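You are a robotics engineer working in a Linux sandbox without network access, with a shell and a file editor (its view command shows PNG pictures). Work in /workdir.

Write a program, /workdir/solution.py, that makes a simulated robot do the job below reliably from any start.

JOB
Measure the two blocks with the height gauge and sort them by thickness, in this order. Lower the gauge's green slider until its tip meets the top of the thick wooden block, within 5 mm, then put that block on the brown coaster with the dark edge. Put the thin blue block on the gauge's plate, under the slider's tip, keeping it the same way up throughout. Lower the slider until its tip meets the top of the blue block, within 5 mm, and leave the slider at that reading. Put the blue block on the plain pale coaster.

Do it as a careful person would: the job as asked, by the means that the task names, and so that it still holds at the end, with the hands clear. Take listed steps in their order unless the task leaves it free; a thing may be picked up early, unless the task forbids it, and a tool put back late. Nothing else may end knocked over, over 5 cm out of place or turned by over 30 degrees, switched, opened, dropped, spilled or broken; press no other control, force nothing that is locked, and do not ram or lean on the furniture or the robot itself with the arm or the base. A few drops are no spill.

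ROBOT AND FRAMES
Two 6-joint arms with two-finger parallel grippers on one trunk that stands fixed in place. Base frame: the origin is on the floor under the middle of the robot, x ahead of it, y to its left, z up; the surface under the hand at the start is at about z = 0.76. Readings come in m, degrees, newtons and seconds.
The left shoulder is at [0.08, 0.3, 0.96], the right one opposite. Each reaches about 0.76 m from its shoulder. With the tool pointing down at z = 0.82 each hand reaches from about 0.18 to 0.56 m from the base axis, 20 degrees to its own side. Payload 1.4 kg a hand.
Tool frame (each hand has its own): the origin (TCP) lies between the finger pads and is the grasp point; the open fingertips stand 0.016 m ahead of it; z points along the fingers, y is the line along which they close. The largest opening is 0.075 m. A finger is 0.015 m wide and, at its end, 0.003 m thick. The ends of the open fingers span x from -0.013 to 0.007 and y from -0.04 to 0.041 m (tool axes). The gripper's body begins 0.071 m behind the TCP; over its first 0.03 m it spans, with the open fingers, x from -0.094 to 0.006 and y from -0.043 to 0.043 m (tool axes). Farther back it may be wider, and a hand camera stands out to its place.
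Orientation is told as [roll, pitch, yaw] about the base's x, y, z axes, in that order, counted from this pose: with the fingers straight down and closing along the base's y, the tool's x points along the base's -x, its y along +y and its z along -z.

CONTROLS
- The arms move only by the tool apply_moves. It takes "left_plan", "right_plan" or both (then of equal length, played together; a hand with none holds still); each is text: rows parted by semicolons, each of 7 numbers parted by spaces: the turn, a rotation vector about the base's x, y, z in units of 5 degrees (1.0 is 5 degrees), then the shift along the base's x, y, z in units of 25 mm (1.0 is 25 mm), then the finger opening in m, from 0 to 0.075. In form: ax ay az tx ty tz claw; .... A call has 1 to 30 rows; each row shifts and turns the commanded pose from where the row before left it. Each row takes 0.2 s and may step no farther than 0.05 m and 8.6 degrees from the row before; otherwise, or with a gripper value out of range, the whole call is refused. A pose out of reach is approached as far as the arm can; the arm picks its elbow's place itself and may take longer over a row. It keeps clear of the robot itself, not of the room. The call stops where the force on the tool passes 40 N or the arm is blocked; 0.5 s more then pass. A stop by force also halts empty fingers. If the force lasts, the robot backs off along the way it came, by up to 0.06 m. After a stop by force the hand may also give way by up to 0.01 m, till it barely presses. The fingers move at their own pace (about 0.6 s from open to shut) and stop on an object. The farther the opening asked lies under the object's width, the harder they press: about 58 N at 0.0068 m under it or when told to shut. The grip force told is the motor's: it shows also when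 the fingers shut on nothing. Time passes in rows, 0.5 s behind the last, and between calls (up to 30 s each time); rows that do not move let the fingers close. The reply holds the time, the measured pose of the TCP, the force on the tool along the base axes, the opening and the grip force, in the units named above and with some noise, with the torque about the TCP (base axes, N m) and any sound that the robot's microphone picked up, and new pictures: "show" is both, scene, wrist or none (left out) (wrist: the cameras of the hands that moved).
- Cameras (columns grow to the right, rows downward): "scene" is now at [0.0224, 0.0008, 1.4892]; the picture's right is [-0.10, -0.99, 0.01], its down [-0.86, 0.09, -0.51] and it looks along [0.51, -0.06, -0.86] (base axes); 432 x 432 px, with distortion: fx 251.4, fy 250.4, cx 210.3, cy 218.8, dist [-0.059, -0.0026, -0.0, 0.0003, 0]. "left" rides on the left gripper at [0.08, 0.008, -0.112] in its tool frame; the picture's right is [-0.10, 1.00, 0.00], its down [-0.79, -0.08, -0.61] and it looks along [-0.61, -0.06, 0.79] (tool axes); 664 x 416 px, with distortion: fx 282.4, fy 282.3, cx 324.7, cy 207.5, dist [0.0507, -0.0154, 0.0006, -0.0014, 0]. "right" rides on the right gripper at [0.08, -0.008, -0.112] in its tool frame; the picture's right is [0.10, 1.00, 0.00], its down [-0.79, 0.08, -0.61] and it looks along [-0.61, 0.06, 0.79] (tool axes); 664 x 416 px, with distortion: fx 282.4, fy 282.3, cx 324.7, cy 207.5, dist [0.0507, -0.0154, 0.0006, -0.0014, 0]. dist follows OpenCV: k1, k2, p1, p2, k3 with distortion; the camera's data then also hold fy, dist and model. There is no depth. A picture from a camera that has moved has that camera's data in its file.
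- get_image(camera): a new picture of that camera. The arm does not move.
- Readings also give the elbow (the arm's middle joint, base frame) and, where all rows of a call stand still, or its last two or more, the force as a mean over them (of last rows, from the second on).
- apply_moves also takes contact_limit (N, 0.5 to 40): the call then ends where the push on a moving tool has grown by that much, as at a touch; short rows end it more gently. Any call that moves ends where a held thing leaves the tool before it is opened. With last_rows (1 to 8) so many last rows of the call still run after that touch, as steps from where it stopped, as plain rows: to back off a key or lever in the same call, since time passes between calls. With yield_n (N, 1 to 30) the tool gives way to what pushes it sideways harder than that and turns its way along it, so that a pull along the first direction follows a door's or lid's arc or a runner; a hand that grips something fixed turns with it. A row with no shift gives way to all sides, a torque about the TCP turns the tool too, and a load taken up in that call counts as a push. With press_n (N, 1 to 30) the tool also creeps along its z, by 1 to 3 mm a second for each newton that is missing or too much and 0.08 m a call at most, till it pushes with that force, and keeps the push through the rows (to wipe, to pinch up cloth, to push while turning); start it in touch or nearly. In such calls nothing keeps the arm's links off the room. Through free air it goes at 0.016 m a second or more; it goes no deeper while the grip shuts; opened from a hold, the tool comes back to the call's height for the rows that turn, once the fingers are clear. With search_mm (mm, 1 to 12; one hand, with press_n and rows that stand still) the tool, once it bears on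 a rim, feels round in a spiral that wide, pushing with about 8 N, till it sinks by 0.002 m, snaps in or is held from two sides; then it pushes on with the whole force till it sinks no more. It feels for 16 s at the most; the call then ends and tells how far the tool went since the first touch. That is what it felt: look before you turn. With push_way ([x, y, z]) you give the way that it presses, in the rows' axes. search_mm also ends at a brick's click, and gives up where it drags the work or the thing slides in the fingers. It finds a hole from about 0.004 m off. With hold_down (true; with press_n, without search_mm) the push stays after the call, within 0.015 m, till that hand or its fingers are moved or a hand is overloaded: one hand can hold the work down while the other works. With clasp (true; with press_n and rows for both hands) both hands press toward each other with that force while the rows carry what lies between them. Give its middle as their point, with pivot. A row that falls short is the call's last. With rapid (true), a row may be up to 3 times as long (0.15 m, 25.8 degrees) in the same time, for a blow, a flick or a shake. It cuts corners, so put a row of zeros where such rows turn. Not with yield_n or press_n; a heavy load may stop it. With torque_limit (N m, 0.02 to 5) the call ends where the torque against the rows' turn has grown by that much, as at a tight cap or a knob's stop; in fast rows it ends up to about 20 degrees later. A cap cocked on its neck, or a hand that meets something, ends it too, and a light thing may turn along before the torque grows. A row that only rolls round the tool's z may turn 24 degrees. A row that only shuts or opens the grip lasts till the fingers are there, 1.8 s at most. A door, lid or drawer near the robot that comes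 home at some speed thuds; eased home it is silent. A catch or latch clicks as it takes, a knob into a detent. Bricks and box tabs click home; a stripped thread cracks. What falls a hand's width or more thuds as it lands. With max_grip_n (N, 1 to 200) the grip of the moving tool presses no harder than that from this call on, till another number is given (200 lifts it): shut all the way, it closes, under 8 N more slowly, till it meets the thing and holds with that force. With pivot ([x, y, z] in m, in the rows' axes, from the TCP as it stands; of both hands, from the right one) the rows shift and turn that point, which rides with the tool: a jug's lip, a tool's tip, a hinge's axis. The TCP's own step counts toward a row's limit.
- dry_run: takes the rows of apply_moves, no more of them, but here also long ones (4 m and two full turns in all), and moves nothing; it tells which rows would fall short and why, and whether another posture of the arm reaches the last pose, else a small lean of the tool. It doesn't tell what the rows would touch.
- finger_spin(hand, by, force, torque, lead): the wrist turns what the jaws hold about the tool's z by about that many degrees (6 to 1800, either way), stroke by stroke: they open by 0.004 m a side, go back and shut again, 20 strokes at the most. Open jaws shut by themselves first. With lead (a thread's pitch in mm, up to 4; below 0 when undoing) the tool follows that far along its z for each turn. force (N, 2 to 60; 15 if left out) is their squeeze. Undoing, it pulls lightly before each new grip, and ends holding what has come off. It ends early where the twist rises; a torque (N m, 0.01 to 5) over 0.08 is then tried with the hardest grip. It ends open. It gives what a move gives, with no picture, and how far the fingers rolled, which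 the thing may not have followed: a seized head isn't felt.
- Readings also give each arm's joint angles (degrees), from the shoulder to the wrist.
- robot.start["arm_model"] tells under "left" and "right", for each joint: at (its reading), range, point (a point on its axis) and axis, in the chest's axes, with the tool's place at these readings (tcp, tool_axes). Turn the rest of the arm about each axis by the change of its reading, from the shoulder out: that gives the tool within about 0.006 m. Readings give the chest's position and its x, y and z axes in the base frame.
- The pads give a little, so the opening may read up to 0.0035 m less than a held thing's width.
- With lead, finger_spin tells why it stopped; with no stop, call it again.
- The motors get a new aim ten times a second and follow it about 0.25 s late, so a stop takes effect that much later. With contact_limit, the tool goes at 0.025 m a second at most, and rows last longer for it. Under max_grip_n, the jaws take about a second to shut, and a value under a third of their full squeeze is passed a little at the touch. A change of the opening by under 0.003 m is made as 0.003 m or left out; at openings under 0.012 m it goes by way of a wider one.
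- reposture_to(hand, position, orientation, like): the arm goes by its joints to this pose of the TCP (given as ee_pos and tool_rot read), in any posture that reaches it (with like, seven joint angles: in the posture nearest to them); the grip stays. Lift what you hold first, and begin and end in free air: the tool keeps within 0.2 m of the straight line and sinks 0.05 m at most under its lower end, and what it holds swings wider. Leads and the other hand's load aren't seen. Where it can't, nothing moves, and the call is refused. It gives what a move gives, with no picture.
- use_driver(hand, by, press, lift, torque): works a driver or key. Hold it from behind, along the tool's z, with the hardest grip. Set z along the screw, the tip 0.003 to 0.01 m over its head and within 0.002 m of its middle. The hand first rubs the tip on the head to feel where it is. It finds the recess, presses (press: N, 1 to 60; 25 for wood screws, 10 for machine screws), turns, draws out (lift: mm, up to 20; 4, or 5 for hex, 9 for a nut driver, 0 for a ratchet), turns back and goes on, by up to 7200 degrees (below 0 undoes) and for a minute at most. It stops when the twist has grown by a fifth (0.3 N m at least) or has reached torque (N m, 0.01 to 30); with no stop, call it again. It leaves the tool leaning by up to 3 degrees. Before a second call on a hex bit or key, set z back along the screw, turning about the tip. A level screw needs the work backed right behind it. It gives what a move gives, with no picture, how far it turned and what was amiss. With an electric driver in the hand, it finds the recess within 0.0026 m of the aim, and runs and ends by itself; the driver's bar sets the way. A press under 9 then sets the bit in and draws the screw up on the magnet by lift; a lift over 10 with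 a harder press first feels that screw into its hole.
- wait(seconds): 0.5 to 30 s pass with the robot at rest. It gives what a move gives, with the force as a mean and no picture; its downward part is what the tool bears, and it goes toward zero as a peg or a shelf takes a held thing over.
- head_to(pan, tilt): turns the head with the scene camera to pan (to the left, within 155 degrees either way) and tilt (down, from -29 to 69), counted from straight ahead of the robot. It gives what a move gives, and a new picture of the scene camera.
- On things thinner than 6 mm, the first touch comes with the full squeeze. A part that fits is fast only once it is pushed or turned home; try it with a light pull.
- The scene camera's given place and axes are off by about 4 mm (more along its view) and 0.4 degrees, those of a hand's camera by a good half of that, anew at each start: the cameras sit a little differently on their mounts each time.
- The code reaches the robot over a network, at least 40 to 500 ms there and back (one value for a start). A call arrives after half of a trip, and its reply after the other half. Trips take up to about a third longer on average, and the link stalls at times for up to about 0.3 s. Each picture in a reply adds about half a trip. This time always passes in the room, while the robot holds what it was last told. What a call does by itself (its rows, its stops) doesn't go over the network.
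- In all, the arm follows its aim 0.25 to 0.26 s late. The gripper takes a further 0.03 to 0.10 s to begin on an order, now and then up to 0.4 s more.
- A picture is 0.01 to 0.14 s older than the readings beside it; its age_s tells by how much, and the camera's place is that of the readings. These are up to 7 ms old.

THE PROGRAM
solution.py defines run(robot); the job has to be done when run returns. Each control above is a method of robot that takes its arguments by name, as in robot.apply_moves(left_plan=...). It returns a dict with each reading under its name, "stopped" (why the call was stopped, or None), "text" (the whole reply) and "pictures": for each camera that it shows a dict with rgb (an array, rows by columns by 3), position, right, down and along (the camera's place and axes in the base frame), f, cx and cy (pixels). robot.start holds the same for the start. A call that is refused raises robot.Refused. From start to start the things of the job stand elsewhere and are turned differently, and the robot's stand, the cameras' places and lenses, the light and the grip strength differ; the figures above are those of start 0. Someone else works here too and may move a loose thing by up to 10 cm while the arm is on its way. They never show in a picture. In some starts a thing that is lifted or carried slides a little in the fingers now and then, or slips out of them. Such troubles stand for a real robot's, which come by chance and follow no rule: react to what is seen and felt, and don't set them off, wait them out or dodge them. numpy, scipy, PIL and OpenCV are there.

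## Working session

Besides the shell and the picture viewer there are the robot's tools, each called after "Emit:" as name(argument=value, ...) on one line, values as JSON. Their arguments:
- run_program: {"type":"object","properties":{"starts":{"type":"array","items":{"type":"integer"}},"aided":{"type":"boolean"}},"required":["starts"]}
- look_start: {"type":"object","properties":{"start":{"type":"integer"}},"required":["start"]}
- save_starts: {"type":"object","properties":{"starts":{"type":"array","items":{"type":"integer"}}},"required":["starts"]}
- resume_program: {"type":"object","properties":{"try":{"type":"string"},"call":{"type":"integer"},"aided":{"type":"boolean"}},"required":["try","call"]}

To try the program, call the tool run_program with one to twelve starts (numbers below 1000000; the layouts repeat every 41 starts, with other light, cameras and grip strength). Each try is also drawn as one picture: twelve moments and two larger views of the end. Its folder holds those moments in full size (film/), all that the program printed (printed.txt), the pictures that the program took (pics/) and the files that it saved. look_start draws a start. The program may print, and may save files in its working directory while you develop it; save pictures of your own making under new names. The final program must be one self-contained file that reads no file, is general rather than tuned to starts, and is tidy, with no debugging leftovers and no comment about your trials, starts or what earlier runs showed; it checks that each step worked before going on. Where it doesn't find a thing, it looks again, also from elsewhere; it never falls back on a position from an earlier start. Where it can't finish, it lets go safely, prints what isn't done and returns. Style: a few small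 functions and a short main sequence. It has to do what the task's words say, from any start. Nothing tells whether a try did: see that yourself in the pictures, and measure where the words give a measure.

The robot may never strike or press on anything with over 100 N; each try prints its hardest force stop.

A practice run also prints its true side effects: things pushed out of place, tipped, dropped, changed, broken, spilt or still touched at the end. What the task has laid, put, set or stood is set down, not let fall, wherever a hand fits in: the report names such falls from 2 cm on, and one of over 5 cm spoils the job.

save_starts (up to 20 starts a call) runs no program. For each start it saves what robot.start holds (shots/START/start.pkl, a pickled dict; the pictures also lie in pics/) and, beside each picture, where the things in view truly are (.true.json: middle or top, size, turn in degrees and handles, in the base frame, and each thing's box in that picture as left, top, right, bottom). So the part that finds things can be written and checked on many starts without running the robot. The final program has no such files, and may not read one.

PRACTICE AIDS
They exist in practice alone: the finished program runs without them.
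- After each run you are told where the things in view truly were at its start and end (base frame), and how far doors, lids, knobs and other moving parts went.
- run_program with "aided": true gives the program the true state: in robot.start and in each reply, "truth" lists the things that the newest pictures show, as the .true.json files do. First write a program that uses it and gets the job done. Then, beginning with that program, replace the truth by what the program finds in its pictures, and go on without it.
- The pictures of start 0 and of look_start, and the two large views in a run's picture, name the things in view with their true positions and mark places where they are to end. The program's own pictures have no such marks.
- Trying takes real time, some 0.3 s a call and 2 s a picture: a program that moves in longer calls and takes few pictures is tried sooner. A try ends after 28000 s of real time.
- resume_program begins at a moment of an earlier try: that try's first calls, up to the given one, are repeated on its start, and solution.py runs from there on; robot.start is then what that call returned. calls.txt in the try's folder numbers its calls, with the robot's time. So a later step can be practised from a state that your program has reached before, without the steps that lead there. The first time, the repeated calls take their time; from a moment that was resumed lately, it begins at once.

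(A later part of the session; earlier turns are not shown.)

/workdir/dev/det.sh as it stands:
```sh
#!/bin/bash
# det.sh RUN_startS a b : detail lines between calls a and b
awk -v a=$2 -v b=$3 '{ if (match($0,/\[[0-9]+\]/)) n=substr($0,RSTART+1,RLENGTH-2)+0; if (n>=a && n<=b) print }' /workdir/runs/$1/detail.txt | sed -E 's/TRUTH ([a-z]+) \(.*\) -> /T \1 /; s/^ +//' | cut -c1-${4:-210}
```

Emit:
run_program(starts=[13,15,16,18,19,20,21,23], aided=true)

```text
start 13: the program ran to its end; ended at 382 s after 158 calls; force stops 0; side effects: none; picture: runs/012_start13/film.png
truly, at the start (base frame, m): gauge slider middle [0.579, -0.092, 0.926], slid to 0.0015 (shut 0.0, open 0.109); wood block middle [0.523, -0.028, 0.842], turned -135.0 degrees; coaster middle [0.494, -0.211, 0.765], turned 51.0 degrees; printed mounting block middle [0.404, -0.121, 0.768], turned -52.0 degrees; gauge plate top [0.527, -0.032, 0.795], turned -135.0 degrees; birch coaster blank middle [0.277, -0.221, 0.764], turned 114.0 degrees; whip finisher middle [0.438, -0.414, 0.764], turned -131.0 degrees; bead head hook middle [0.528, -0.295, 0.762], turned 135.0 degrees; bead head hook middle [0.571, -0.252, 0.762], turned 135.0 degrees; blue block hole neck middle [0.404, -0.121, 0.771], slid to -0.0 (shut 0.0, open 0.005); resin head fly middle [0.454, -0.499, 0.775], turned -135.0 degrees; ultraviolet torch middle [0.576, -0.407, 0.773], turned -60.0 degrees; dubbing pick middle [0.328, -0.512, 0.764], turned -140.0 degrees; cork pad middle [0.467, -0.509, 0.766], turned -135.0 degrees; resin head fly middle [0.474, -0.518, 0.775], turned -135.0 degrees; bead head hook middle [0.613, -0.21, 0.762], turned 135.0 degrees
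truly, at the end (base frame, m): gauge slider middle [0.58, -0.092, 0.834], slid to 0.0929 (shut 0.0, open 0.109); wood block middle [0.506, -0.213, 0.817], turned -154.0 degrees; coaster middle [0.494, -0.211, 0.765], turned 51.0 degrees; printed mounting block middle [0.278, -0.223, 0.776], turned -76.0 degrees; gauge plate top [0.527, -0.032, 0.795], turned -135.0 degrees; birch coaster blank middle [0.277, -0.221, 0.764], turned 114.0 degrees; fly reel middle [0.281, -0.607, 0.783], turned -135.0 degrees; dubbing pick middle [0.328, -0.512, 0.764], turned -140.0 degrees; line wax tin middle [0.071, -0.636, 0.77], turned -135.0 degrees; fly reel middle [0.19, -0.699, 0.783], turned -135.0 degrees; line winder crank middle [0.317, -0.756, 0.854], turned to 0.0 degrees (shut 0.0, open 360.0); line winder zero button middle [0.272, -0.739, 0.792], slid to -0.0 (shut 0.0, open 0.003); resin head fly middle [0.454, -0.499, 0.775], turned -135.0 degrees; line winder cradle middle [0.424, -0.665, 0.794], turned to 0.0 degrees (shut 0.0, open 360.0); resin head fly middle [0.474, -0.518, 0.775], turned -135.0 degrees; cork pad middle [0.467, -0.509, 0.766], turned -135.0 degrees
truly, parts that move: gauge slider slides from 0 (shut) to 109 (open) mm: 1.5 at the start, 1.5 to 94.2 on the way, 92.9 at the end; blue block hole neck slides from 0 (shut) to 5 (open) mm: -0 at the start, -0 to -0 on the way, 0 at the end; line winder crank turns from 0 (shut) to 360 (open) degrees: 0 at the start, 0 to 0 on the way, 0 at the end; line winder cradle turns from 0 (shut) to 360 (open) degrees: 0 at the start, 0 to 0 on the way, 0 at the end; line winder supply spool turns from 0 (shut) to 360 (open) degrees: 0 at the start, 0 to 0 on the way, 0 at the end; gauge clear button slides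 from 0 (shut) to 3 (open) mm: -0 at the start, -0 to -0 on the way, -0 at the end; rotary vise crank turns from 0 (shut) to 360 (open) degrees: 0 at the start, 0 to 0 on the way, 0 at the end; rotary vise cam lever turns from 0 (shut) to 70 (open) degrees: 70 at the start, 70 to 70 on the way, 70 at the end
done
calls 158 sim time 382.2 cpu 75

start 15: the program ran to its end; ended at 386 s after 149 calls; force stops 0; side effects: none; picture: runs/012_start15/film.png
truly, at the start (base frame, m): gauge slider middle [0.579, -0.021, 0.926], slid to 0.0015 (shut 0.0, open 0.109); wood block middle [0.523, 0.042, 0.842], turned -135.0 degrees; coaster middle [0.414, -0.248, 0.765], turned 140.0 degrees; printed mounting block middle [0.422, -0.032, 0.768], turned 177.0 degrees; gauge plate top [0.527, 0.039, 0.795], turned -135.0 degrees; birch coaster blank middle [0.335, -0.099, 0.764], turned -103.0 degrees; whip finisher middle [0.438, -0.343, 0.764], turned -131.0 degrees; resin head fly middle [0.454, -0.428, 0.775], turned -135.0 degrees; dubbing pick middle [0.328, -0.442, 0.764], turned -140.0 degrees; bead head hook middle [0.528, -0.224, 0.762], turned 135.0 degrees; cork pad middle [0.467, -0.438, 0.766], turned -135.0 degrees; resin head fly middle [0.474, -0.448, 0.775], turned -135.0 degrees; ultraviolet torch switch middle [0.575, -0.337, 0.792], turned to -18.0 degrees (shut -18.0, open 18.0); ultraviolet torch middle [0.576, -0.336, 0.773], turned -60.0 degrees; gauge clear button middle [0.437, 0.058, 0.778], slid to -0.0 (shut 0.0, open 0.003); blue block hole neck middle [0.422, -0.032, 0.771], slid to -0.0 (shut 0.0, open 0.005)
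truly, at the end (base frame, m): gauge slider middle [0.58, -0.021, 0.834], slid to 0.0929 (shut 0.0, open 0.109); wood block middle [0.422, -0.246, 0.817], turned -136.0 degrees; coaster middle [0.415, -0.248, 0.765], turned 140.0 degrees; printed mounting block middle [0.336, -0.102, 0.776], turned 106.0 degrees; gauge plate top [0.527, 0.039, 0.795], turned -135.0 degrees; birch coaster blank middle [0.335, -0.099, 0.764], turned -103.0 degrees; fly reel middle [0.281, -0.536, 0.783], turned -135.0 degrees; line winder crank middle [0.317, -0.685, 0.854], turned to 0.0 degrees (shut 0.0, open 360.0); fly reel middle [0.19, -0.628, 0.783], turned -135.0 degrees; line winder zero button middle [0.272, -0.668, 0.792], slid to -0.0 (shut 0.0, open 0.003); dubbing pick middle [0.328, -0.442, 0.764], turned -140.0 degrees; line wax tin middle [0.071, -0.566, 0.77], turned -135.0 degrees; line winder supply spool middle [0.431, -0.672, 0.854], turned to 0.0 degrees (shut 0.0, open 360.0); line winder cradle middle [0.424, -0.594, 0.794], turned to 0.0 degrees (shut 0.0, open 360.0); resin head fly middle [0.454, -0.428, 0.775], turned -135.0 degrees; resin head fly middle [0.474, -0.448, 0.775], turned -135.0 degrees
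truly, parts that move: gauge slider slides from 0 (shut) to 109 (open) mm: 1.5 at the start, 1 to 93.5 on the way, 92.9 at the end; ultraviolet torch switch turns from -18 (shut) to 18 (open) degrees: -18 at the start, -18 to -18 on the way, -18 at the end; gauge clear button slides from 0 (shut) to 3 (open) mm: -0 at the start, -0 to -0 on the way, -0 at the end; blue block hole neck slides from 0 (shut) to 5 (open) mm: -0 at the start, -0 to -0 on the way, 0 at the end; line winder cradle turns from 0 (shut) to 360 (open) degrees: 0 at the start, 0 to 0 on the way, 0 at the end; line winder crank turns from 0 (shut) to 360 (open) degrees: 0 at the start, 0 to 0 on the way, 0 at the end; line winder supply spool turns from 0 (shut) to 360 (open) degrees: 0 at the start, 0 to 0 on the way, 0 at the end; rotary vise crank turns from 0 (shut) to 360 (open) degrees: 0 at the start, 0 to 0 on the way, 0 at the end
done
calls 149 sim time 385.3 cpu 81

start 16: the program ran to its end; ended at 406 s after 160 calls; force stops 0; side effects: none; picture: runs/012_start16/film.png
truly, at the start (base frame, m): gauge slider middle [0.579, -0.021, 0.926], slid to 0.0015 (shut 0.0, open 0.109); wood block middle [0.523, 0.042, 0.842], turned -135.0 degrees; coaster middle [0.465, -0.149, 0.765], turned -127.0 degrees; printed mounting block middle [0.42, -0.055, 0.768], turned 157.0 degrees; gauge plate top [0.527, 0.039, 0.795], turned -135.0 degrees; birch coaster blank middle [0.24, -0.219, 0.764], turned -80.0 degrees; whip finisher middle [0.438, -0.343, 0.764], turned -131.0 degrees; resin head fly middle [0.454, -0.428, 0.775], turned -135.0 degrees; dubbing pick middle [0.328, -0.442, 0.764], turned -140.0 degrees; bead head hook middle [0.528, -0.224, 0.762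], turned 135.0 degrees; cork pad middle [0.467, -0.438, 0.766], turned -135.0 degrees; resin head fly middle [0.474, -0.448, 0.775], turned -135.0 degrees; ultraviolet torch switch middle [0.575, -0.337, 0.792], turned to -18.0 degrees (shut -18.0, open 18.0); ultraviolet torch middle [0.576, -0.336, 0.773], turned -60.0 degrees; bead head hook middle [0.571, -0.182, 0.762], turned 135.0 degrees; gauge clear button middle [0.437, 0.058, 0.778], slid to -0.0 (shut 0.0, open 0.003)
truly, at the end (base frame, m): gauge slider middle [0.579, -0.021, 0.834], slid to 0.0929 (shut 0.0, open 0.109); wood block middle [0.473, -0.145, 0.817], turned -134.0 degrees; coaster middle [0.465, -0.149, 0.765], turned -127.0 degrees; printed mounting block middle [0.242, -0.224, 0.776], turned 90.0 degrees; gauge plate top [0.527, 0.039, 0.795], turned -135.0 degrees; birch coaster blank middle [0.24, -0.219, 0.764], turned -80.0 degrees; fly reel middle [0.281, -0.536, 0.783], turned -135.0 degrees; line winder crank middle [0.317, -0.685, 0.854], turned to 0.0 degrees (shut 0.0, open 360.0); fly reel middle [0.19, -0.628, 0.783], turned -135.0 degrees; line winder zero button middle [0.272, -0.668, 0.792], slid to -0.0 (shut 0.0, open 0.003); dubbing pick middle [0.328, -0.442, 0.764], turned -140.0 degrees; line winder supply spool middle [0.431, -0.672, 0.854], turned to 0.0 degrees (shut 0.0, open 360.0); line winder cradle middle [0.424, -0.594, 0.794], turned to 0.0 degrees (shut 0.0, open 360.0); resin head fly middle [0.454, -0.428, 0.775], turned -135.0 degrees; resin head fly middle [0.474, -0.448, 0.775], turned -135.0 degrees; cork pad middle [0.467, -0.438, 0.766], turned -135.0 degrees
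truly, parts that move: gauge slider slides from 0 (shut) to 109 (open) mm: 1.5 at the start, 0.6 to 94.2 on the way, 92.9 at the end; ultraviolet torch switch turns from -18 (shut) to 18 (open) degrees: -18 at the start, -18 to -18 on the way, -18 at the end; gauge clear button slides from 0 (shut) to 3 (open) mm: -0 at the start, -0 to -0 on the way, -0 at the end; blue block hole neck slides from 0 (shut) to 5 (open) mm: -0 at the start, -0 to -0 on the way, 0 at the end; line winder cradle turns from 0 (shut) to 360 (open) degrees: 0 at the start, 0 to 0 on the way, 0 at the end; line winder crank turns from 0 (shut) to 360 (open) degrees: 0 at the start, 0 to 0 on the way, 0 at the end; line winder supply spool turns from 0 (shut) to 360 (open) degrees: 0 at the start, 0 to 0 on the way, 0 at the end; rotary vise crank turns from 0 (shut) to 360 (open) degrees: 0 at the start, 0 to 0 on the way, 0 at the end
done
calls 160 sim time 406.2 cpu 80

start 18: the program ran to its end; ended at 499 s after 240 calls; force stops 0; side effects: none; picture: runs/012_start18/film.png
truly, at the start (base frame, m): gauge slider middle [0.721, -0.021, 0.926], slid to 0.0015 (shut 0.0, open 0.109); wood block middle [0.665, 0.042, 0.842], turned -135.0 degrees; coaster middle [0.542, -0.253, 0.765], turned -96.0 degrees; printed mounting block middle [0.537, -0.027, 0.768], turned 125.0 degrees; gauge plate top [0.668, 0.039, 0.795], turned -135.0 degrees; birch coaster blank middle [0.457, -0.128, 0.764], turned 101.0 degrees; dubbing pick middle [0.469, -0.442, 0.764], turned -140.0 degrees; whip finisher middle [0.58, -0.343, 0.764], turned -131.0 degrees; fly reel middle [0.423, -0.536, 0.783], turned -135.0 degrees; cork pad middle [0.608, -0.438, 0.766], turned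 -135.0 degrees; bead head hook middle [0.67, -0.224, 0.762], turned 135.0 degrees; blue block hole neck middle [0.537, -0.027, 0.771], slid to -0.0 (shut 0.0, open 0.005); ultraviolet torch middle [0.718, -0.336, 0.773], turned -60.0 degrees; line wax tin middle [0.212, -0.566, 0.77], turned -135.0 degrees; line winder cradle middle [0.566, -0.594, 0.794], turned to 0.0 degrees (shut 0.0, open 360.0); bead head hook middle [0.712, -0.182, 0.762], turned 135.0 degrees
truly, at the end (base frame, m): gauge slider middle [0.726, -0.019, 0.834], slid to 0.093 (shut 0.0, open 0.109); wood block middle [0.547, -0.253, 0.817], turned -151.0 degrees; coaster middle [0.543, -0.253, 0.765], turned -95.0 degrees; printed mounting block middle [0.457, -0.128, 0.776], turned 135.0 degrees; gauge plate top [0.672, 0.04, 0.795], turned -134.0 degrees; birch coaster blank middle [0.458, -0.128, 0.764], turned 102.0 degrees; wax applicator middle [0.141, -0.481, 0.78], turned -135.0 degrees; line wax tin middle [0.212, -0.566, 0.77], turned -135.0 degrees; fly reel middle [0.331, -0.628, 0.783], turned -135.0 degrees; fly reel middle [0.423, -0.536, 0.783], turned -135.0 degrees; line winder zero button middle [0.414, -0.668, 0.792], slid to -0.0 (shut 0.0, open 0.003); line winder crank middle [0.459, -0.685, 0.854], turned to 0.0 degrees (shut 0.0, open 360.0); dubbing pick middle [0.469, -0.442, 0.764], turned -140.0 degrees; line winder cradle middle [0.566, -0.594, 0.794], turned to 0.0 degrees (shut 0.0, open 360.0); line winder supply spool middle [0.573, -0.672, 0.854], turned to 0.0 degrees (shut 0.0, open 360.0)
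truly, parts that move: gauge slider slides from 0 (shut) to 109 (open) mm: 1.5 at the start, 1.5 to 94.2 on the way, 93 at the end; blue block hole neck slides from 0 (shut) to 5 (open) mm: -0 at the start, -0 to -0 on the way, 0 at the end; line winder cradle turns from 0 (shut) to 360 (open) degrees: 0 at the start, 0 to 0 on the way, 0 at the end; line winder crank turns from 0 (shut) to 360 (open) degrees: 0 at the start, 0 to 0 on the way, 0 at the end; line winder supply spool turns from 0 (shut) to 360 (open) degrees: 0 at the start, 0 to 0 on the way, 0 at the end; rotary vise crank turns from 0 (shut) to 360 (open) degrees: 0 at the start, 0 to 0 on the way, 0 at the end; rotary vise cam lever turns from 0 (shut) to 70 (open) degrees: 70 at the start, 70 to 70 on the way, 70 at the end; ultraviolet torch switch turns from -18 (shut) to 18 (open) degrees: -18 at the start, -18 to -18 on the way, -18 at the end
trying again: stopped in row 1 (left hand): the held thing left the tool; the commanded pose is now the measured one
trying again: the left hand is held up
MOVED wood by 28 mm at call 171
done
calls 240 sim time 499.0 cpu 105

start 19: the program ran to its end; ended at 400 s after 152 calls; force stops 0; side effects: none; picture: runs/012_start19/film.png
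truly, at the start (base frame, m): gauge slider middle [0.65, -0.021, 0.926], slid to 0.0015 (shut 0.0, open 0.109); wood block middle [0.594, 0.042, 0.842], turned -135.0 degrees; coaster middle [0.535, -0.133, 0.765], turned -97.0 degrees; printed mounting block middle [0.468, -0.038, 0.768], turned -132.0 degrees; gauge plate top [0.598, 0.039, 0.795], turned -135.0 degrees; birch coaster blank middle [0.361, -0.22, 0.764], turned 14.0 degrees; whip finisher middle [0.509, -0.343, 0.764], turned -131.0 degrees; dubbing pick middle [0.399, -0.442, 0.764], turned -140.0 degrees; resin head fly middle [0.525, -0.428, 0.775], turned -135.0 degrees; cork pad middle [0.537, -0.438, 0.766], turned -135.0 degrees; resin head fly middle [0.544, -0.448, 0.775], turned -135.0 degrees; bead head hook middle [0.599, -0.224, 0.762], turned 135.0 degrees; fly reel middle [0.352, -0.536, 0.783], turned -135.0 degrees; ultraviolet torch middle [0.647, -0.336, 0.773], turned -60.0 degrees; gauge clear button middle [0.508, 0.058, 0.778], slid to -0.0 (shut 0.0, open 0.003); bead head hook middle [0.641, -0.182, 0.762], turned 135.0 degrees
truly, at the end (base frame, m): gauge slider middle [0.651, -0.022, 0.834], slid to 0.0933 (shut 0.0, open 0.109); wood block middle [0.543, -0.129, 0.817], turned -149.0 degrees; coaster middle [0.535, -0.133, 0.765], turned -97.0 degrees; printed mounting block middle [0.36, -0.222, 0.776], turned -167.0 degrees; gauge plate top [0.599, 0.038, 0.795], turned -135.0 degrees; birch coaster blank middle [0.361, -0.22, 0.764], turned 14.0 degrees; line wax tin middle [0.141, -0.566, 0.77], turned -135.0 degrees; fly reel middle [0.26, -0.628, 0.783], turned -135.0 degrees; fly reel middle [0.352, -0.536, 0.783], turned -135.0 degrees; line winder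 crank middle [0.388, -0.685, 0.854], turned to 0.0 degrees (shut 0.0, open 360.0); line winder zero button middle [0.343, -0.668, 0.792], slid to -0.0 (shut 0.0, open 0.003); dubbing pick middle [0.399, -0.442, 0.764], turned -140.0 degrees; line winder cradle middle [0.495, -0.594, 0.794], turned to 0.0 degrees (shut 0.0, open 360.0); line winder supply spool middle [0.502, -0.672, 0.854], turned to 0.0 degrees (shut 0.0, open 360.0); resin head fly middle [0.525, -0.428, 0.775], turned -135.0 degrees; resin head fly middle [0.544, -0.448, 0.775], turned -135.0 degrees
truly, parts that move: gauge slider slides from 0 (shut) to 109 (open) mm: 1.5 at the start, 1.4 to 94.2 on the way, 93.3 at the end; gauge clear button slides from 0 (shut) to 3 (open) mm: -0 at the start, -0 to -0 on the way, -0 at the end; blue block hole neck slides from 0 (shut) to 5 (open) mm: -0 at the start, -0 to -0 on the way, 0 at the end; line winder cradle turns from 0 (shut) to 360 (open) degrees: 0 at the start, 0 to 0 on the way, 0 at the end; line winder crank turns from 0 (shut) to 360 (open) degrees: 0 at the start, 0 to 0 on the way, 0 at the end; line winder supply spool turns from 0 (shut) to 360 (open) degrees: 0 at the start, 0 to 0 on the way, 0 at the end; rotary vise crank turns from 0 (shut) to 360 (open) degrees: 0 at the start, 0 to 0 on the way, 0 at the end; rotary vise cam lever turns from 0 (shut) to 70 (open) degrees: 70 at the start, 70 to 70 on the way, 70 at the end
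done
calls 152 sim time 400.1 cpu 76

start 20: the program ran to its end; ended at 328 s after 156 calls; force stops 0; side effects: none; picture: runs/012_start20/film.png
truly, at the start (base frame, m): gauge slider middle [0.574, 0.245, 0.926], slid to 0.0015 (shut 0.0, open 0.109); wood block middle [0.49, 0.25, 0.842], turned -90.0 degrees; coaster middle [0.603, -0.022, 0.765], turned -80.0 degrees; printed mounting block middle [0.429, 0.111, 0.768], turned -140.0 degrees; gauge plate top [0.495, 0.25, 0.795], turned -90.0 degrees; birch coaster blank middle [0.545, -0.156, 0.764], turned 90.0 degrees; gauge clear button middle [0.418, 0.2, 0.778], slid to -0.0 (shut 0.0, open 0.003); height gauge middle [0.53, 0.25, 0.89], turned -90.0 degrees; blue block hole neck middle [0.429, 0.111, 0.771], slid to 0.0 (shut 0.0, open 0.005); wax applicator middle [0.49, -0.49, 0.78], turned -90.0 degrees; line wax tin middle [0.6, -0.5, 0.77], turned -90.0 degrees; bead head hook middle [0.682, 0.185, 0.762], turned -180.0 degrees; dubbing pick middle [0.694, -0.23, 0.764], turned -95.0 degrees; bobbin holder middle [0.715, 0.361, 0.767], turned -80.0 degrees; fly reel middle [0.728, -0.33, 0.783], turned -90.0 degrees; bead head hook middle [0.682, 0.125, 0.762], turned -180.0 degrees
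truly, at the end (base frame, m): gauge slider middle [0.575, 0.245, 0.834], slid to 0.0931 (shut 0.0, open 0.109); wood block middle [0.608, -0.014, 0.817], turned -150.0 degrees; coaster middle [0.603, -0.022, 0.765], turned -80.0 degrees; printed mounting block middle [0.552, -0.159, 0.776], turned -135.0 degrees; gauge plate top [0.495, 0.25, 0.795], turned -90.0 degrees; birch coaster blank middle [0.545, -0.156, 0.764], turned 90.0 degrees; wax applicator middle [0.49, -0.49, 0.78], turned -90.0 degrees; gauge clear button middle [0.419, 0.2, 0.778], slid to -0.0 (shut 0.0, open 0.003)
truly, parts that move: gauge slider slides from 0 (shut) to 109 (open) mm: 1.5 at the start, 1.3 to 94.2 on the way, 93.1 at the end; gauge clear button slides from 0 (shut) to 3 (open) mm: -0 at the start, -0 to -0 on the way, -0 at the end; blue block hole neck slides from 0 (shut) to 5 (open) mm: 0 at the start, 0 to 0 on the way, 0 at the end; rotary vise crank turns from 0 (shut) to 360 (open) degrees: 0 at the start, 0 to 0 on the way, 0 at the end; ultraviolet torch switch turns from -18 (shut) to 18 (open) degrees: -18 at the start, -18 to -18 on the way, -18 at the end; rotary vise cam lever turns from 0 (shut) to 70 (open) degrees: 70 at the start, 70 to 70 on the way, 70 at the end; line winder cradle turns from 0 (shut) to 360 (open) degrees: 0 at the start, 0 to 0 on the way, 0 at the end
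done
calls 156 sim time 327.5 cpu 71

start 21: the program ran to its end; ended at 342 s after 152 calls; force stops 0; side effects: none; picture: runs/012_start21/film.png
truly, at the start (base frame, m): gauge slider middle [0.65, -0.021, 0.926], slid to 0.0015 (shut 0.0, open 0.109); wood block middle [0.594, 0.042, 0.842], turned -135.0 degrees; coaster middle [0.463, -0.247, 0.765], turned 160.0 degrees; printed mounting block middle [0.438, -0.02, 0.768], turned -130.0 degrees; gauge plate top [0.598, 0.039, 0.795], turned -135.0 degrees; birch coaster blank middle [0.326, -0.182, 0.764], turned -3.0 degrees; whip finisher middle [0.509, -0.343, 0.764], turned -131.0 degrees; dubbing pick middle [0.399, -0.442, 0.764], turned -140.0 degrees; resin head fly middle [0.525, -0.428, 0.775], turned -135.0 degrees; cork pad middle [0.537, -0.438, 0.766], turned -135.0 degrees; resin head fly middle [0.544, -0.448, 0.775], turned -135.0 degrees; bead head hook middle [0.599, -0.224, 0.762], turned 135.0 degrees; fly reel middle [0.352, -0.536, 0.783], turned -135.0 degrees; ultraviolet torch middle [0.647, -0.336, 0.773], turned -60.0 degrees; gauge clear button middle [0.508, 0.058, 0.778], slid to -0.0 (shut 0.0, open 0.003); bead head hook middle [0.641, -0.182, 0.762], turned 135.0 degrees
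truly, at the end (base frame, m): gauge slider middle [0.65, -0.021, 0.834], slid to 0.093 (shut 0.0, open 0.109); wood block middle [0.471, -0.244, 0.817], turned -149.0 degrees; coaster middle [0.464, -0.247, 0.765], turned 160.0 degrees; printed mounting block middle [0.327, -0.184, 0.776], turned -164.0 degrees; gauge plate top [0.598, 0.039, 0.795], turned -135.0 degrees; birch coaster blank middle [0.326, -0.182, 0.764], turned -3.0 degrees; line wax tin middle [0.141, -0.566, 0.77], turned -135.0 degrees; wax applicator middle [0.071, -0.481, 0.78], turned -135.0 degrees; fly reel middle [0.26, -0.628, 0.783], turned -135.0 degrees; fly reel middle [0.352, -0.536, 0.783], turned -135.0 degrees; line winder crank middle [0.388, -0.685, 0.854], turned to 0.0 degrees (shut 0.0, open 360.0); line winder zero button middle [0.343, -0.668, 0.792], slid to -0.0 (shut 0.0, open 0.003); dubbing pick middle [0.399, -0.442, 0.764], turned -140.0 degrees; line winder cradle middle [0.495, -0.594, 0.794], turned to 0.0 degrees (shut 0.0, open 360.0); line winder supply spool middle [0.502, -0.672, 0.854], turned to 0.0 degrees (shut 0.0, open 360.0); resin head fly middle [0.525, -0.428, 0.775], turned -135.0 degrees
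truly, parts that move: gauge slider slides from 0 (shut) to 109 (open) mm: 1.5 at the start, 1.5 to 94 on the way, 93 at the end; gauge clear button slides from 0 (shut) to 3 (open) mm: -0 at the start, -0 to -0 on the way, -0 at the end; blue block hole neck slides from 0 (shut) to 5 (open) mm: -0 at the start, -0 to -0 on the way, 0 at the end; line winder cradle turns from 0 (shut) to 360 (open) degrees: 0 at the start, 0 to 0 on the way, 0 at the end; line winder crank turns from 0 (shut) to 360 (open) degrees: 0 at the start, 0 to 0 on the way, 0 at the end; line winder supply spool turns from 0 (shut) to 360 (open) degrees: 0 at the start, 0 to 0 on the way, 0 at the end; rotary vise crank turns from 0 (shut) to 360 (open) degrees: 0 at the start, 0 to 0 on the way, 0 at the end; rotary vise cam lever turns from 0 (shut) to 70 (open) degrees: 70 at the start, 70 to 70 on the way, 70 at the end
done
calls 152 sim time 341.8 cpu 75

start 23: the program ran to its end; ended at 476 s after 185 calls; force stops 0; side effects: none; picture: runs/012_start23/film.png
truly, at the start (base frame, m): gauge slider middle [0.579, -0.021, 0.926], slid to 0.0015 (shut 0.0, open 0.109); wood block middle [0.523, 0.042, 0.842], turned -135.0 degrees; coaster middle [0.419, -0.231, 0.765], turned -65.0 degrees; printed mounting block middle [0.321, -0.068, 0.768], turned 14.0 degrees; gauge plate top [0.527, 0.039, 0.795], turned -135.0 degrees; birch coaster blank middle [0.232, -0.222, 0.764], turned 145.0 degrees; whip finisher middle [0.438, -0.343, 0.764], turned -131.0 degrees; resin head fly middle [0.454, -0.428, 0.775], turned -135.0 degrees; dubbing pick middle [0.328, -0.442, 0.764], turned -140.0 degrees; bead head hook middle [0.528, -0.224, 0.762], turned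 135.0 degrees; cork pad middle [0.467, -0.438, 0.766], turned -135.0 degrees; resin head fly middle [0.474, -0.448, 0.775], turned -135.0 degrees; ultraviolet torch switch middle [0.575, -0.337, 0.792], turned to -18.0 degrees (shut -18.0, open 18.0); ultraviolet torch middle [0.576, -0.336, 0.773], turned -60.0 degrees; gauge clear button middle [0.437, 0.058, 0.778], slid to -0.0 (shut 0.0, open 0.003); hook hone middle [0.58, -0.509, 0.768], turned -55.0 degrees
truly, at the end (base frame, m): gauge slider middle [0.58, -0.021, 0.834], slid to 0.0931 (shut 0.0, open 0.109); wood block middle [0.421, -0.23, 0.817], turned -135.0 degrees; coaster middle [0.422, -0.231, 0.765], turned -65.0 degrees; printed mounting block middle [0.235, -0.222, 0.776], turned -30.0 degrees; gauge plate top [0.527, 0.039, 0.795], turned -135.0 degrees; birch coaster blank middle [0.232, -0.222, 0.764], turned 145.0 degrees; fly reel middle [0.281, -0.536, 0.783], turned -135.0 degrees; line winder crank middle [0.317, -0.685, 0.854], turned to 0.0 degrees (shut 0.0, open 360.0); fly reel middle [0.19, -0.628, 0.783], turned -135.0 degrees; line winder zero button middle [0.272, -0.668, 0.792], slid to -0.0 (shut 0.0, open 0.003); dubbing pick middle [0.328, -0.442, 0.764], turned -140.0 degrees; line winder supply spool middle [0.431, -0.672, 0.854], turned to 0.0 degrees (shut 0.0, open 360.0); line winder cradle middle [0.424, -0.594, 0.794], turned to 0.0 degrees (shut 0.0, open 360.0); resin head fly middle [0.454, -0.428, 0.775], turned -135.0 degrees; resin head fly middle [0.474, -0.448, 0.775], turned -135.0 degrees; cork pad middle [0.467, -0.438, 0.766], turned -135.0 degrees
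truly, parts that move: gauge slider slides from 0 (shut) to 109 (open) mm: 1.5 at the start, 1.3 to 94.2 on the way, 93.1 at the end; ultraviolet torch switch turns from -18 (shut) to 18 (open) degrees: -18 at the start, -18 to -18 on the way, -18 at the end; gauge clear button slides from 0 (shut) to 3 (open) mm: -0 at the start, -0 to -0 on the way, -0 at the end; line winder cradle turns from 0 (shut) to 360 (open) degrees: 0 at the start, 0 to 0 on the way, 0 at the end; line winder crank turns from 0 (shut) to 360 (open) degrees: 0 at the start, 0 to 0 on the way, 0 at the end; line winder supply spool turns from 0 (shut) to 360 (open) degrees: 0 at the start, 0 to 0 on the way, 0 at the end; rotary vise crank turns from 0 (shut) to 360 (open) degrees: 0 at the start, 0 to 0 on the way, 0 at the end; rotary vise cam lever turns from 0 (shut) to 70 (open) degrees: 70 at the start, 70 to 70 on the way, 70 at the end
MOVED wood by 14 mm at call 114
done
calls 185 sim time 475.9 cpu 88
```

```bash
cd /workdir; dev/det.sh 012_start18 20 200 170 | grep -v -E "go off|^ga\(" | head -120
```

```text
[24] pressed True at [698.2 -58.5 914.4]
[26] slid ga(665 44 760 -45) wo(659 47 795 -134) bl(535 -22 760 -60) br(536 -247 760 -45) pa(453 -123 760 -45) rd 94.1
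[27] travel right to [566.4 -82.4 965.8] off [-1.3 -0.6  8.8] [ 0.1 -1.2 -0.2]
[28] look right ('gauge', 'slider', 'wood') -> True corr [-1.6  0.8  3.1] [-0.3  0.2  0.3] | ga 0.64/0.56 sl 0.67/0.84 wo 0.64/0.95 bl 0.00/0.00 br 0.00/0.00 pa 0.00/0.00
[29] travel right to [ 200. -500. 1020.] off [ 5.7 -0.2  0.6] [ 0.2 -0.5  0.4]
[30] t=69 survey ga(665 45 760 -45) wo(656 45 795 -133) bl(535 -22 760 -60) br(536 -247 760 -45) pa(453 -123 760 -45) rd 95.3 | ga 0.72/0.81 sl 0.70/0.90 wo 0.75/0.98 bl 
plan carry wood right tilt 70 [30. -0. 59.] None
[32] travel right to [577.4 -38.4 884.8] off [-3.8 -2.4  2.4] [-0.1  0.6 -0.8]
[33] look right ('wood',) -> True corr [ 2.9 -1.4 -0.8] [-0.3  0.1 -0.5] | ga 0.44/0.45 sl 0.52/0.45 wo 0.89/1.00 bl 0.00/0.00 br 0.00/0.00 pa 0.00/0.00
[35] look right ('wood',) -> True corr [1.6 1.  0.1] [-0.   0.2  0.1] | ga 0.45/0.44 sl 0.50/0.40 wo 0.91/1.00 bl 0.00/0.00 br 0.00/0.00 pa 0.00/0.00
[39] took wood right width 44.8 off [0.3 1.3 1.2] [ 0.1  0.4 -0.2]
TRUTH reading 96.3
T wood (0.642, 0.073, 0.795, -137.0, 1)
T wood (0.635, 0.075, 0.795, -136.0, 0)
T wood (0.621, 0.079, 0.795, -135.0, 3)
T wood (0.617, 0.079, 0.795, -134.0, 4)
T wood (0.626, 0.081, 0.811, -135.0, 2)
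[46] look right () -> True corr [-0.4  4.3 -2.8] [-0.   0.4  0.2] | ga 0.55/0.36 sl 0.45/0.49 bl 0.00/0.00 br 0.00/0.00 pa 0.00/0.00 wo 0.00/0.00
[46] lifted width 44.8
T wood (0.569, -0.241, 0.826, -149.0, 3)
T wood (0.543, -0.246, 0.816, -150.0, 3)
[48] travel right to [ 510.7 -261.4  855.2] off [ 3.4  5.6 18.8] [ 2.2 -1.2 -0.5]
[49] look right ('brown',) -> True corr [ 1.4 -1.7  0.9] [ 0.8 -0.2 -0.3] | ga 0.43/0.38 sl 0.50/0.52 bl 0.58/1.00 br 0.00/0.00 pa 0.00/0.00 wo 0.00/0.00
T wood (0.539, -0.249, 0.812, -149.0, 1)
T wood (0.536, -0.25, 0.798, -149.0, 1)
T wood (0.535, -0.251, 0.79, -149.0, 1)
T wood (0.535, -0.251, 0.783, -149.0, 1)
T wood (0.539, -0.253, 0.779, -150.0, 1)
T wood (0.538, -0.252, 0.773, -149.0, 1)
T wood (0.543, -0.252, 0.77, -149.0, 1)
[60] pressed True at [ 517.4 -260.6  827.3]
T wood (0.546, -0.249, 0.77, -148.0, 0)
[62] delivered ga(665 45 760 -45) wo(536 -247 770 -150) bl(534 -22 760 -59) br(536 -247 760 -45) pa(453 -123 760 -45) rd 96.0
[63] travel right to [ 200. -500. 1020.] off [-1.6  0.9  0.6] [ 0.1 -0.3  0.7]
[64] t=138 survey ga(665 44 760 -45) wo(536 -243 770 -151) bl(535 -22 760 -59) br(536 -247 760 -45) pa(453 -123 760 -45) rd 96.0 | ga 0.73/0.86 sl 0.73/0.90 bl 0.82/1.00 
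[65] t=142 survey ga(665 44 760 -45) wo(536 -243 770 -151) bl(535 -22 760 -59) br(536 -247 760 -45) pa(453 -123 760 -45) rd 96.0 | ga 0.73/0.86 sl 0.74/0.90 bl 0.82/1.00 
plan carry blue left tilt 56 [-24.9  -0.   19.6] None
[66] travel left to [566.3 142.7 966.7] off [-3.7  2.3  3.2] [0.  0.4 1. ]
[67] look left ('gauge', 'slider') -> True corr [-4.7  7.9  1.4] [ 1.  -0.4 -0.7] | ga 0.70/0.72 sl 0.73/0.90 bl 0.55/0.70 br 0.69/0.44 pa 0.91/0.75 wo 0.71/1.00
[69] travel left to [492.6  45.2 815.9] off [ 3.6 -0.9  2.6] [ 0.4 -0.9 -0.4]
[70] look left ('blue',) -> True corr [-1.   0.3 -2.5] [-0.1 -0.   0.1] | ga 0.49/0.60 sl 0.28/0.19 bl 0.78/1.00 br 0.78/0.49 pa 0.91/1.00 wo 0.82/0.69
[73] look left ('blue',) -> True corr [-2.  -0.9 -0.3] [0.1 0.  0.4] | ga 0.43/0.60 sl 0.36/0.23 bl 0.73/1.00 br 0.69/0.48 pa 0.92/1.00 wo 0.75/0.66
T blue (0.541, -0.027, 0.761, 125.0, 0)
[77] took blue left width 41.2 off [1.6 0.1 1.1] [-0.1 -0.   0.5]
T blue (0.537, -0.025, 0.76, 126.0, 5)
T blue (0.538, -0.027, 0.76, 125.0, 0)
[80] lift TROUBLE stopped in row 1 (left hand): the held thing left the tool; the commanded pose is now the measured one
trying again: stopped in row 1 (left hand): the held thing left the tool; the commanded pose is now the measured one
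[83] travel left to [ 200.  500. 1020.] off [-1.2 -1.4  1.1] [-0.2  0.1 -1. ]
[84] t=184 survey ga(664 44 760 -44) wo(536 -243 770 -151) bl(536 -22 760 -53) br(536 -247 760 -45) pa(453 -123 760 -45) rd 97.9 | ga 0.74/0.86 sl 0.71/0.90 bl 0.84/1.00 
plan carry blue left tilt 56 [-24.9   0.   19.6] None
[86] travel left to [488.2  40.1 815.9] off [-1.7  6.1  4.2] [-0.1  0.4  1.4]
[87] look left ('blue',) -> True corr [-0.4 -0.8  0.9] [0.2 0.1 0. ] | ga 0.43/0.59 sl 0.00/0.00 bl 0.75/1.00 br 0.74/0.50 pa 0.93/1.00 wo 0.75/0.74
[89] look left ('blue',) -> True corr [-1.1  0.5 -0.5] [-0.1  0.   0.2] | ga 0.46/0.58 sl 0.34/0.17 bl 0.71/1.00 br 0.73/0.48 pa 0.91/1.00 wo 0.80/0.66
[93] took blue left width 41.2 off [ 0.2  0.9 -0.5] [0.2 0.1 0.3]
T blue (0.537, -0.025, 0.769, 126.0, 1)
[96] look left () -> True corr [-1.6 -1.2 -1.3] [0.1 0.1 0.3] | ga 0.37/0.57 sl 0.51/0.54 br 0.46/0.46 pa 0.85/1.00 wo 0.58/0.33 bl 0.00/0.00
[96] lifted width 41.2
T blue (0.669, 0.039, 0.799, 150.0, 39)
[97] travel left to [640.8  58.3 829.1] off [ 1.8 -5.1 17. ] [-0.  -1.6  0.1]
[98] look left ('gauge',) -> True corr [1.3 2.8 1.2] [ 0.1 -0.3 -0.6] | ga 0.50/0.47 sl 0.51/0.60 br 0.00/0.00 pa 0.00/0.00 wo 0.44/0.14 bl 0.00/0.00
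T blue (0.671, 0.039, 0.795, 150.0, 38)
[102] go TROUBLE the left hand is held up
[102] deliver TROUBLE the left hand is held up
trying again: the left hand is held up
T blue (0.642, 0.076, 0.795, 150.0, 38)
[103] travel left to [608.   90.6 829.1] off [ 7.7  0.5 10.9] [-0.9 -2.5 -0.3]
[104] look left () -> True corr [4.8 0.3 2.1] [-0.3  0.3 -0.3] | ga 0.51/0.55 sl 0.40/0.37 br 0.17/0.04 pa 0.00/0.00 wo 0.69/0.39 bl 0.00/0.00
T blue (0.634, 0.077, 0.795, 151.0, 0)
T blue (0.631, 0.072, 0.795, 150.0, 1)
TRUTH reading 95.8
T blue (0.636, 0.067, 0.795, 149.0, 2)
T blue (0.642, 0.063, 0.795, 149.0, 4)
[117] pressed True at [610.6  83.1 820.5]
T blue (0.64, 0.064, 0.795, 149.0, 0)
[119] delivered ga(664 44 760 -44) wo(540 -242 770 -151) bl(630 77 795 -29) br(537 -248 760 -45) pa(449 -122 760 -45) rd 97.3
[120] travel left to [ 200.  500. 1020.] off [-0.9  2.1  0.6] [-0.4  0.1 -0.7]
[121] t=248 survey ga(665 44 760 -45) wo(536 -243 770 -151) bl(636 68 795 -32) br(536 -247 760 -45) pa(453 -123 760 -44) rd 97.3 | ga 0.73/0.85 sl 0.71/0.90 br 0.73/0.46 
plan carry blue left tilt 63 [-13.1  -0.   18.4] None
[123] travel left to [575.5 105.4 842.9] off [-3.3  2.2  5.1] [-0.3 -0.1  0.8]
[124] look left ('blue',) -> True corr [-1.5  1.4 -1.5] [ 0.1 -0.3 -0.3] | ga 0.63/0.81 sl 0.62/0.87 br 0.47/0.20 pa 0.00/0.00 wo 0.77/0.61 bl 0.52/1.00
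[126] look left ('blue',) -> True corr [ 0.1 -2.9  0.4] [-0.1 -0.  -0.2] | ga 0.56/0.80 sl 0.55/0.96 br 0.66/0.31 pa 0.00/0.00 wo 0.81/0.77 bl 0.51/1.00
[130] took blue left width 41.2 off [ 1.2 -0.1  1.8] [0.1 0.3 0.2]
T blue (0.639, 0.065, 0.8, 141.0, 2)
[133] look left () -> True corr [ 2.   1.7 -2.3] [-0.   0.1  0.3] | ga 0.57/0.66 sl 0.53/0.81 br 0.50/0.21 pa 0.00/0.00 wo 0.78/0.61 bl 0.00/0.00
[133] lifted width 41.2
T blue (0.667, 0.042, 0.821, 150.0, 1)
[134] travel left to [653.2  52.4 830.2] off [ 0.8 -0.2 12.8] [-0.2 -1.4 -0.4]
[135] look left ('gauge',) -> True corr [-1.3  1.6  1.5] [0.4 0.1 0.1] | ga 0.50/0.50 sl 0.52/0.59 br 0.00/0.00 pa 0.00/0.00 wo 0.00/0.00 bl 0.00/0.00
T blue (0.666, 0.041, 0.806, 151.0, 1)
T blue (0.667, 0.041, 0.802, 151.0, 1)
T blue (0.667, 0.041, 0.795, 151.0, 1)
T blue (0.67, 0.038, 0.797, 150.0, 0)
T blue (0.674, 0.036, 0.795, 150.0, 2)
[144] pressed True at [657.4  49.4 819.1]
[146] delivered ga(665 44 760 -45) wo(540 -243 770 -150) bl(663 46 795 -30) br(535 -248 760 -45) pa(453 -123 760 -44) rd 98.2
[147] travel left to [ 200.  500. 1020.] off [5.  1.6 4.9] [ 0.2 -0.4 -0.5]
[148] t=299 survey ga(664 44 760 -45) wo(536 -243 770 -151) bl(667 42 795 -31) br(536 -247 760 -45) pa(453 -123 760 -44) rd 98.2 | ga 0.73/0.85 sl 0.69/0.90 br 0.73/0.46 
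plan slide right [ 0.4  0.9 -0.3] [ 95.  -50.   25.5]
[149] travel right to [540.9 -49.5 967.9] off [-0.9 -4.4  1.5] [-0.   0.2 -0.2]
[150] look right ('gauge', 'slider', 'blue') -> True corr [-2.2 -3.2  2.2] [-0.5 -0.5  0.1] | ga 0.64/0.54 sl 0.62/0.68 br 0.00/0.00 pa 0.00/0.00 wo 0.00/0.00 bl 0.70/1.0
[152] travel right to [637.6 -78.6 932.5] off [1.5 3.6 8.2] [ 0.6 -0.2  0.1]
[153] look right ('slider',) -> True corr [-0.2  3.2 -1.3] [ 0.  -0.1 -0.1] | ga 0.62/0.72 sl 0.61/0.60 br 0.00/0.00 pa 0.00/0.00 wo 0.00/0.00 bl 0.65/1.00
[155] look right ('slider',) -> True corr [-0.1  0.6  0.3] [-0.1  0.1  0. ] | ga 0.61/0.75 sl 0.63/0.63 br 0.00/0.00 pa 0.00/0.00 wo 0.00/0.00 bl 0.65/1.00
[159] took slider right width 19.2 off [ 0.8  0.3 -0.5] [-0.1  0.1  0. ]
TRUTH reading 16.2
TRUTH reading 15.8
[169] pressed True at [704.5 -55.8 835.6]
MOVED wood by 28 mm at call 171
T wood (0.526, -0.268, 0.77, -136.0, 0)
[171] slid ga(664 44 760 -45) wo(536 -243 770 -151) bl(668 42 795 -29) br(536 -247 760 -45) pa(453 -123 760 -44) rd 15.6
[172] travel right to [525.  -11.1 926.5] off [ 1.5 -3.1 -1.9] [-1.1  0.3 -1. ]
[173] look right ('gauge', 'slider', 'blue') -> True corr [-6.5 -0.7  1.5] [-0.1  0.4 -0.4] | ga 0.59/0.48 sl 0.64/0.84 br 0.00/0.00 pa 0.00/0.00 wo 0.00/0.00 bl 0.63/0.9
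[174] travel right to [ 200. -500. 1020.] off [ 2.3  1.5 12.9] [-0.5 -1.1 -0.2]
[175] t=360 survey ga(668 44 760 -43) wo(520 -262 770 -135) bl(671 41 795 -37) br(536 -248 760 -45) pa(453 -123 760 -44) rd 15.7 | ga 0.73/0.82 sl 0.74/0.91 br 0.67/0.49 
plan carry blue left tilt 56 [-11.9  -0.   19.6] None
[177] travel left to [618.3  80.4 850.9] off [-5.1 -0.9 -0.3] [0.1 0.5 0.6]
[178] look left ('blue',) -> True corr [ 0.2 -2.   1.2] [-0.3 -0.2  0.1] | ga 0.59/0.65 sl 0.73/0.95 br 0.50/0.36 pa 0.00/0.00 wo 0.77/0.46 bl 0.46/1.00
[180] look left ('blue',) -> True corr [ 1.4 -0.7  0.2] [0.1 0.1 0.1] | ga 0.59/0.60 sl 0.68/0.85 br 0.13/0.10 pa 0.00/0.00 wo 0.03/0.01 bl 0.40/1.00
TRUTH reading 16.2
```

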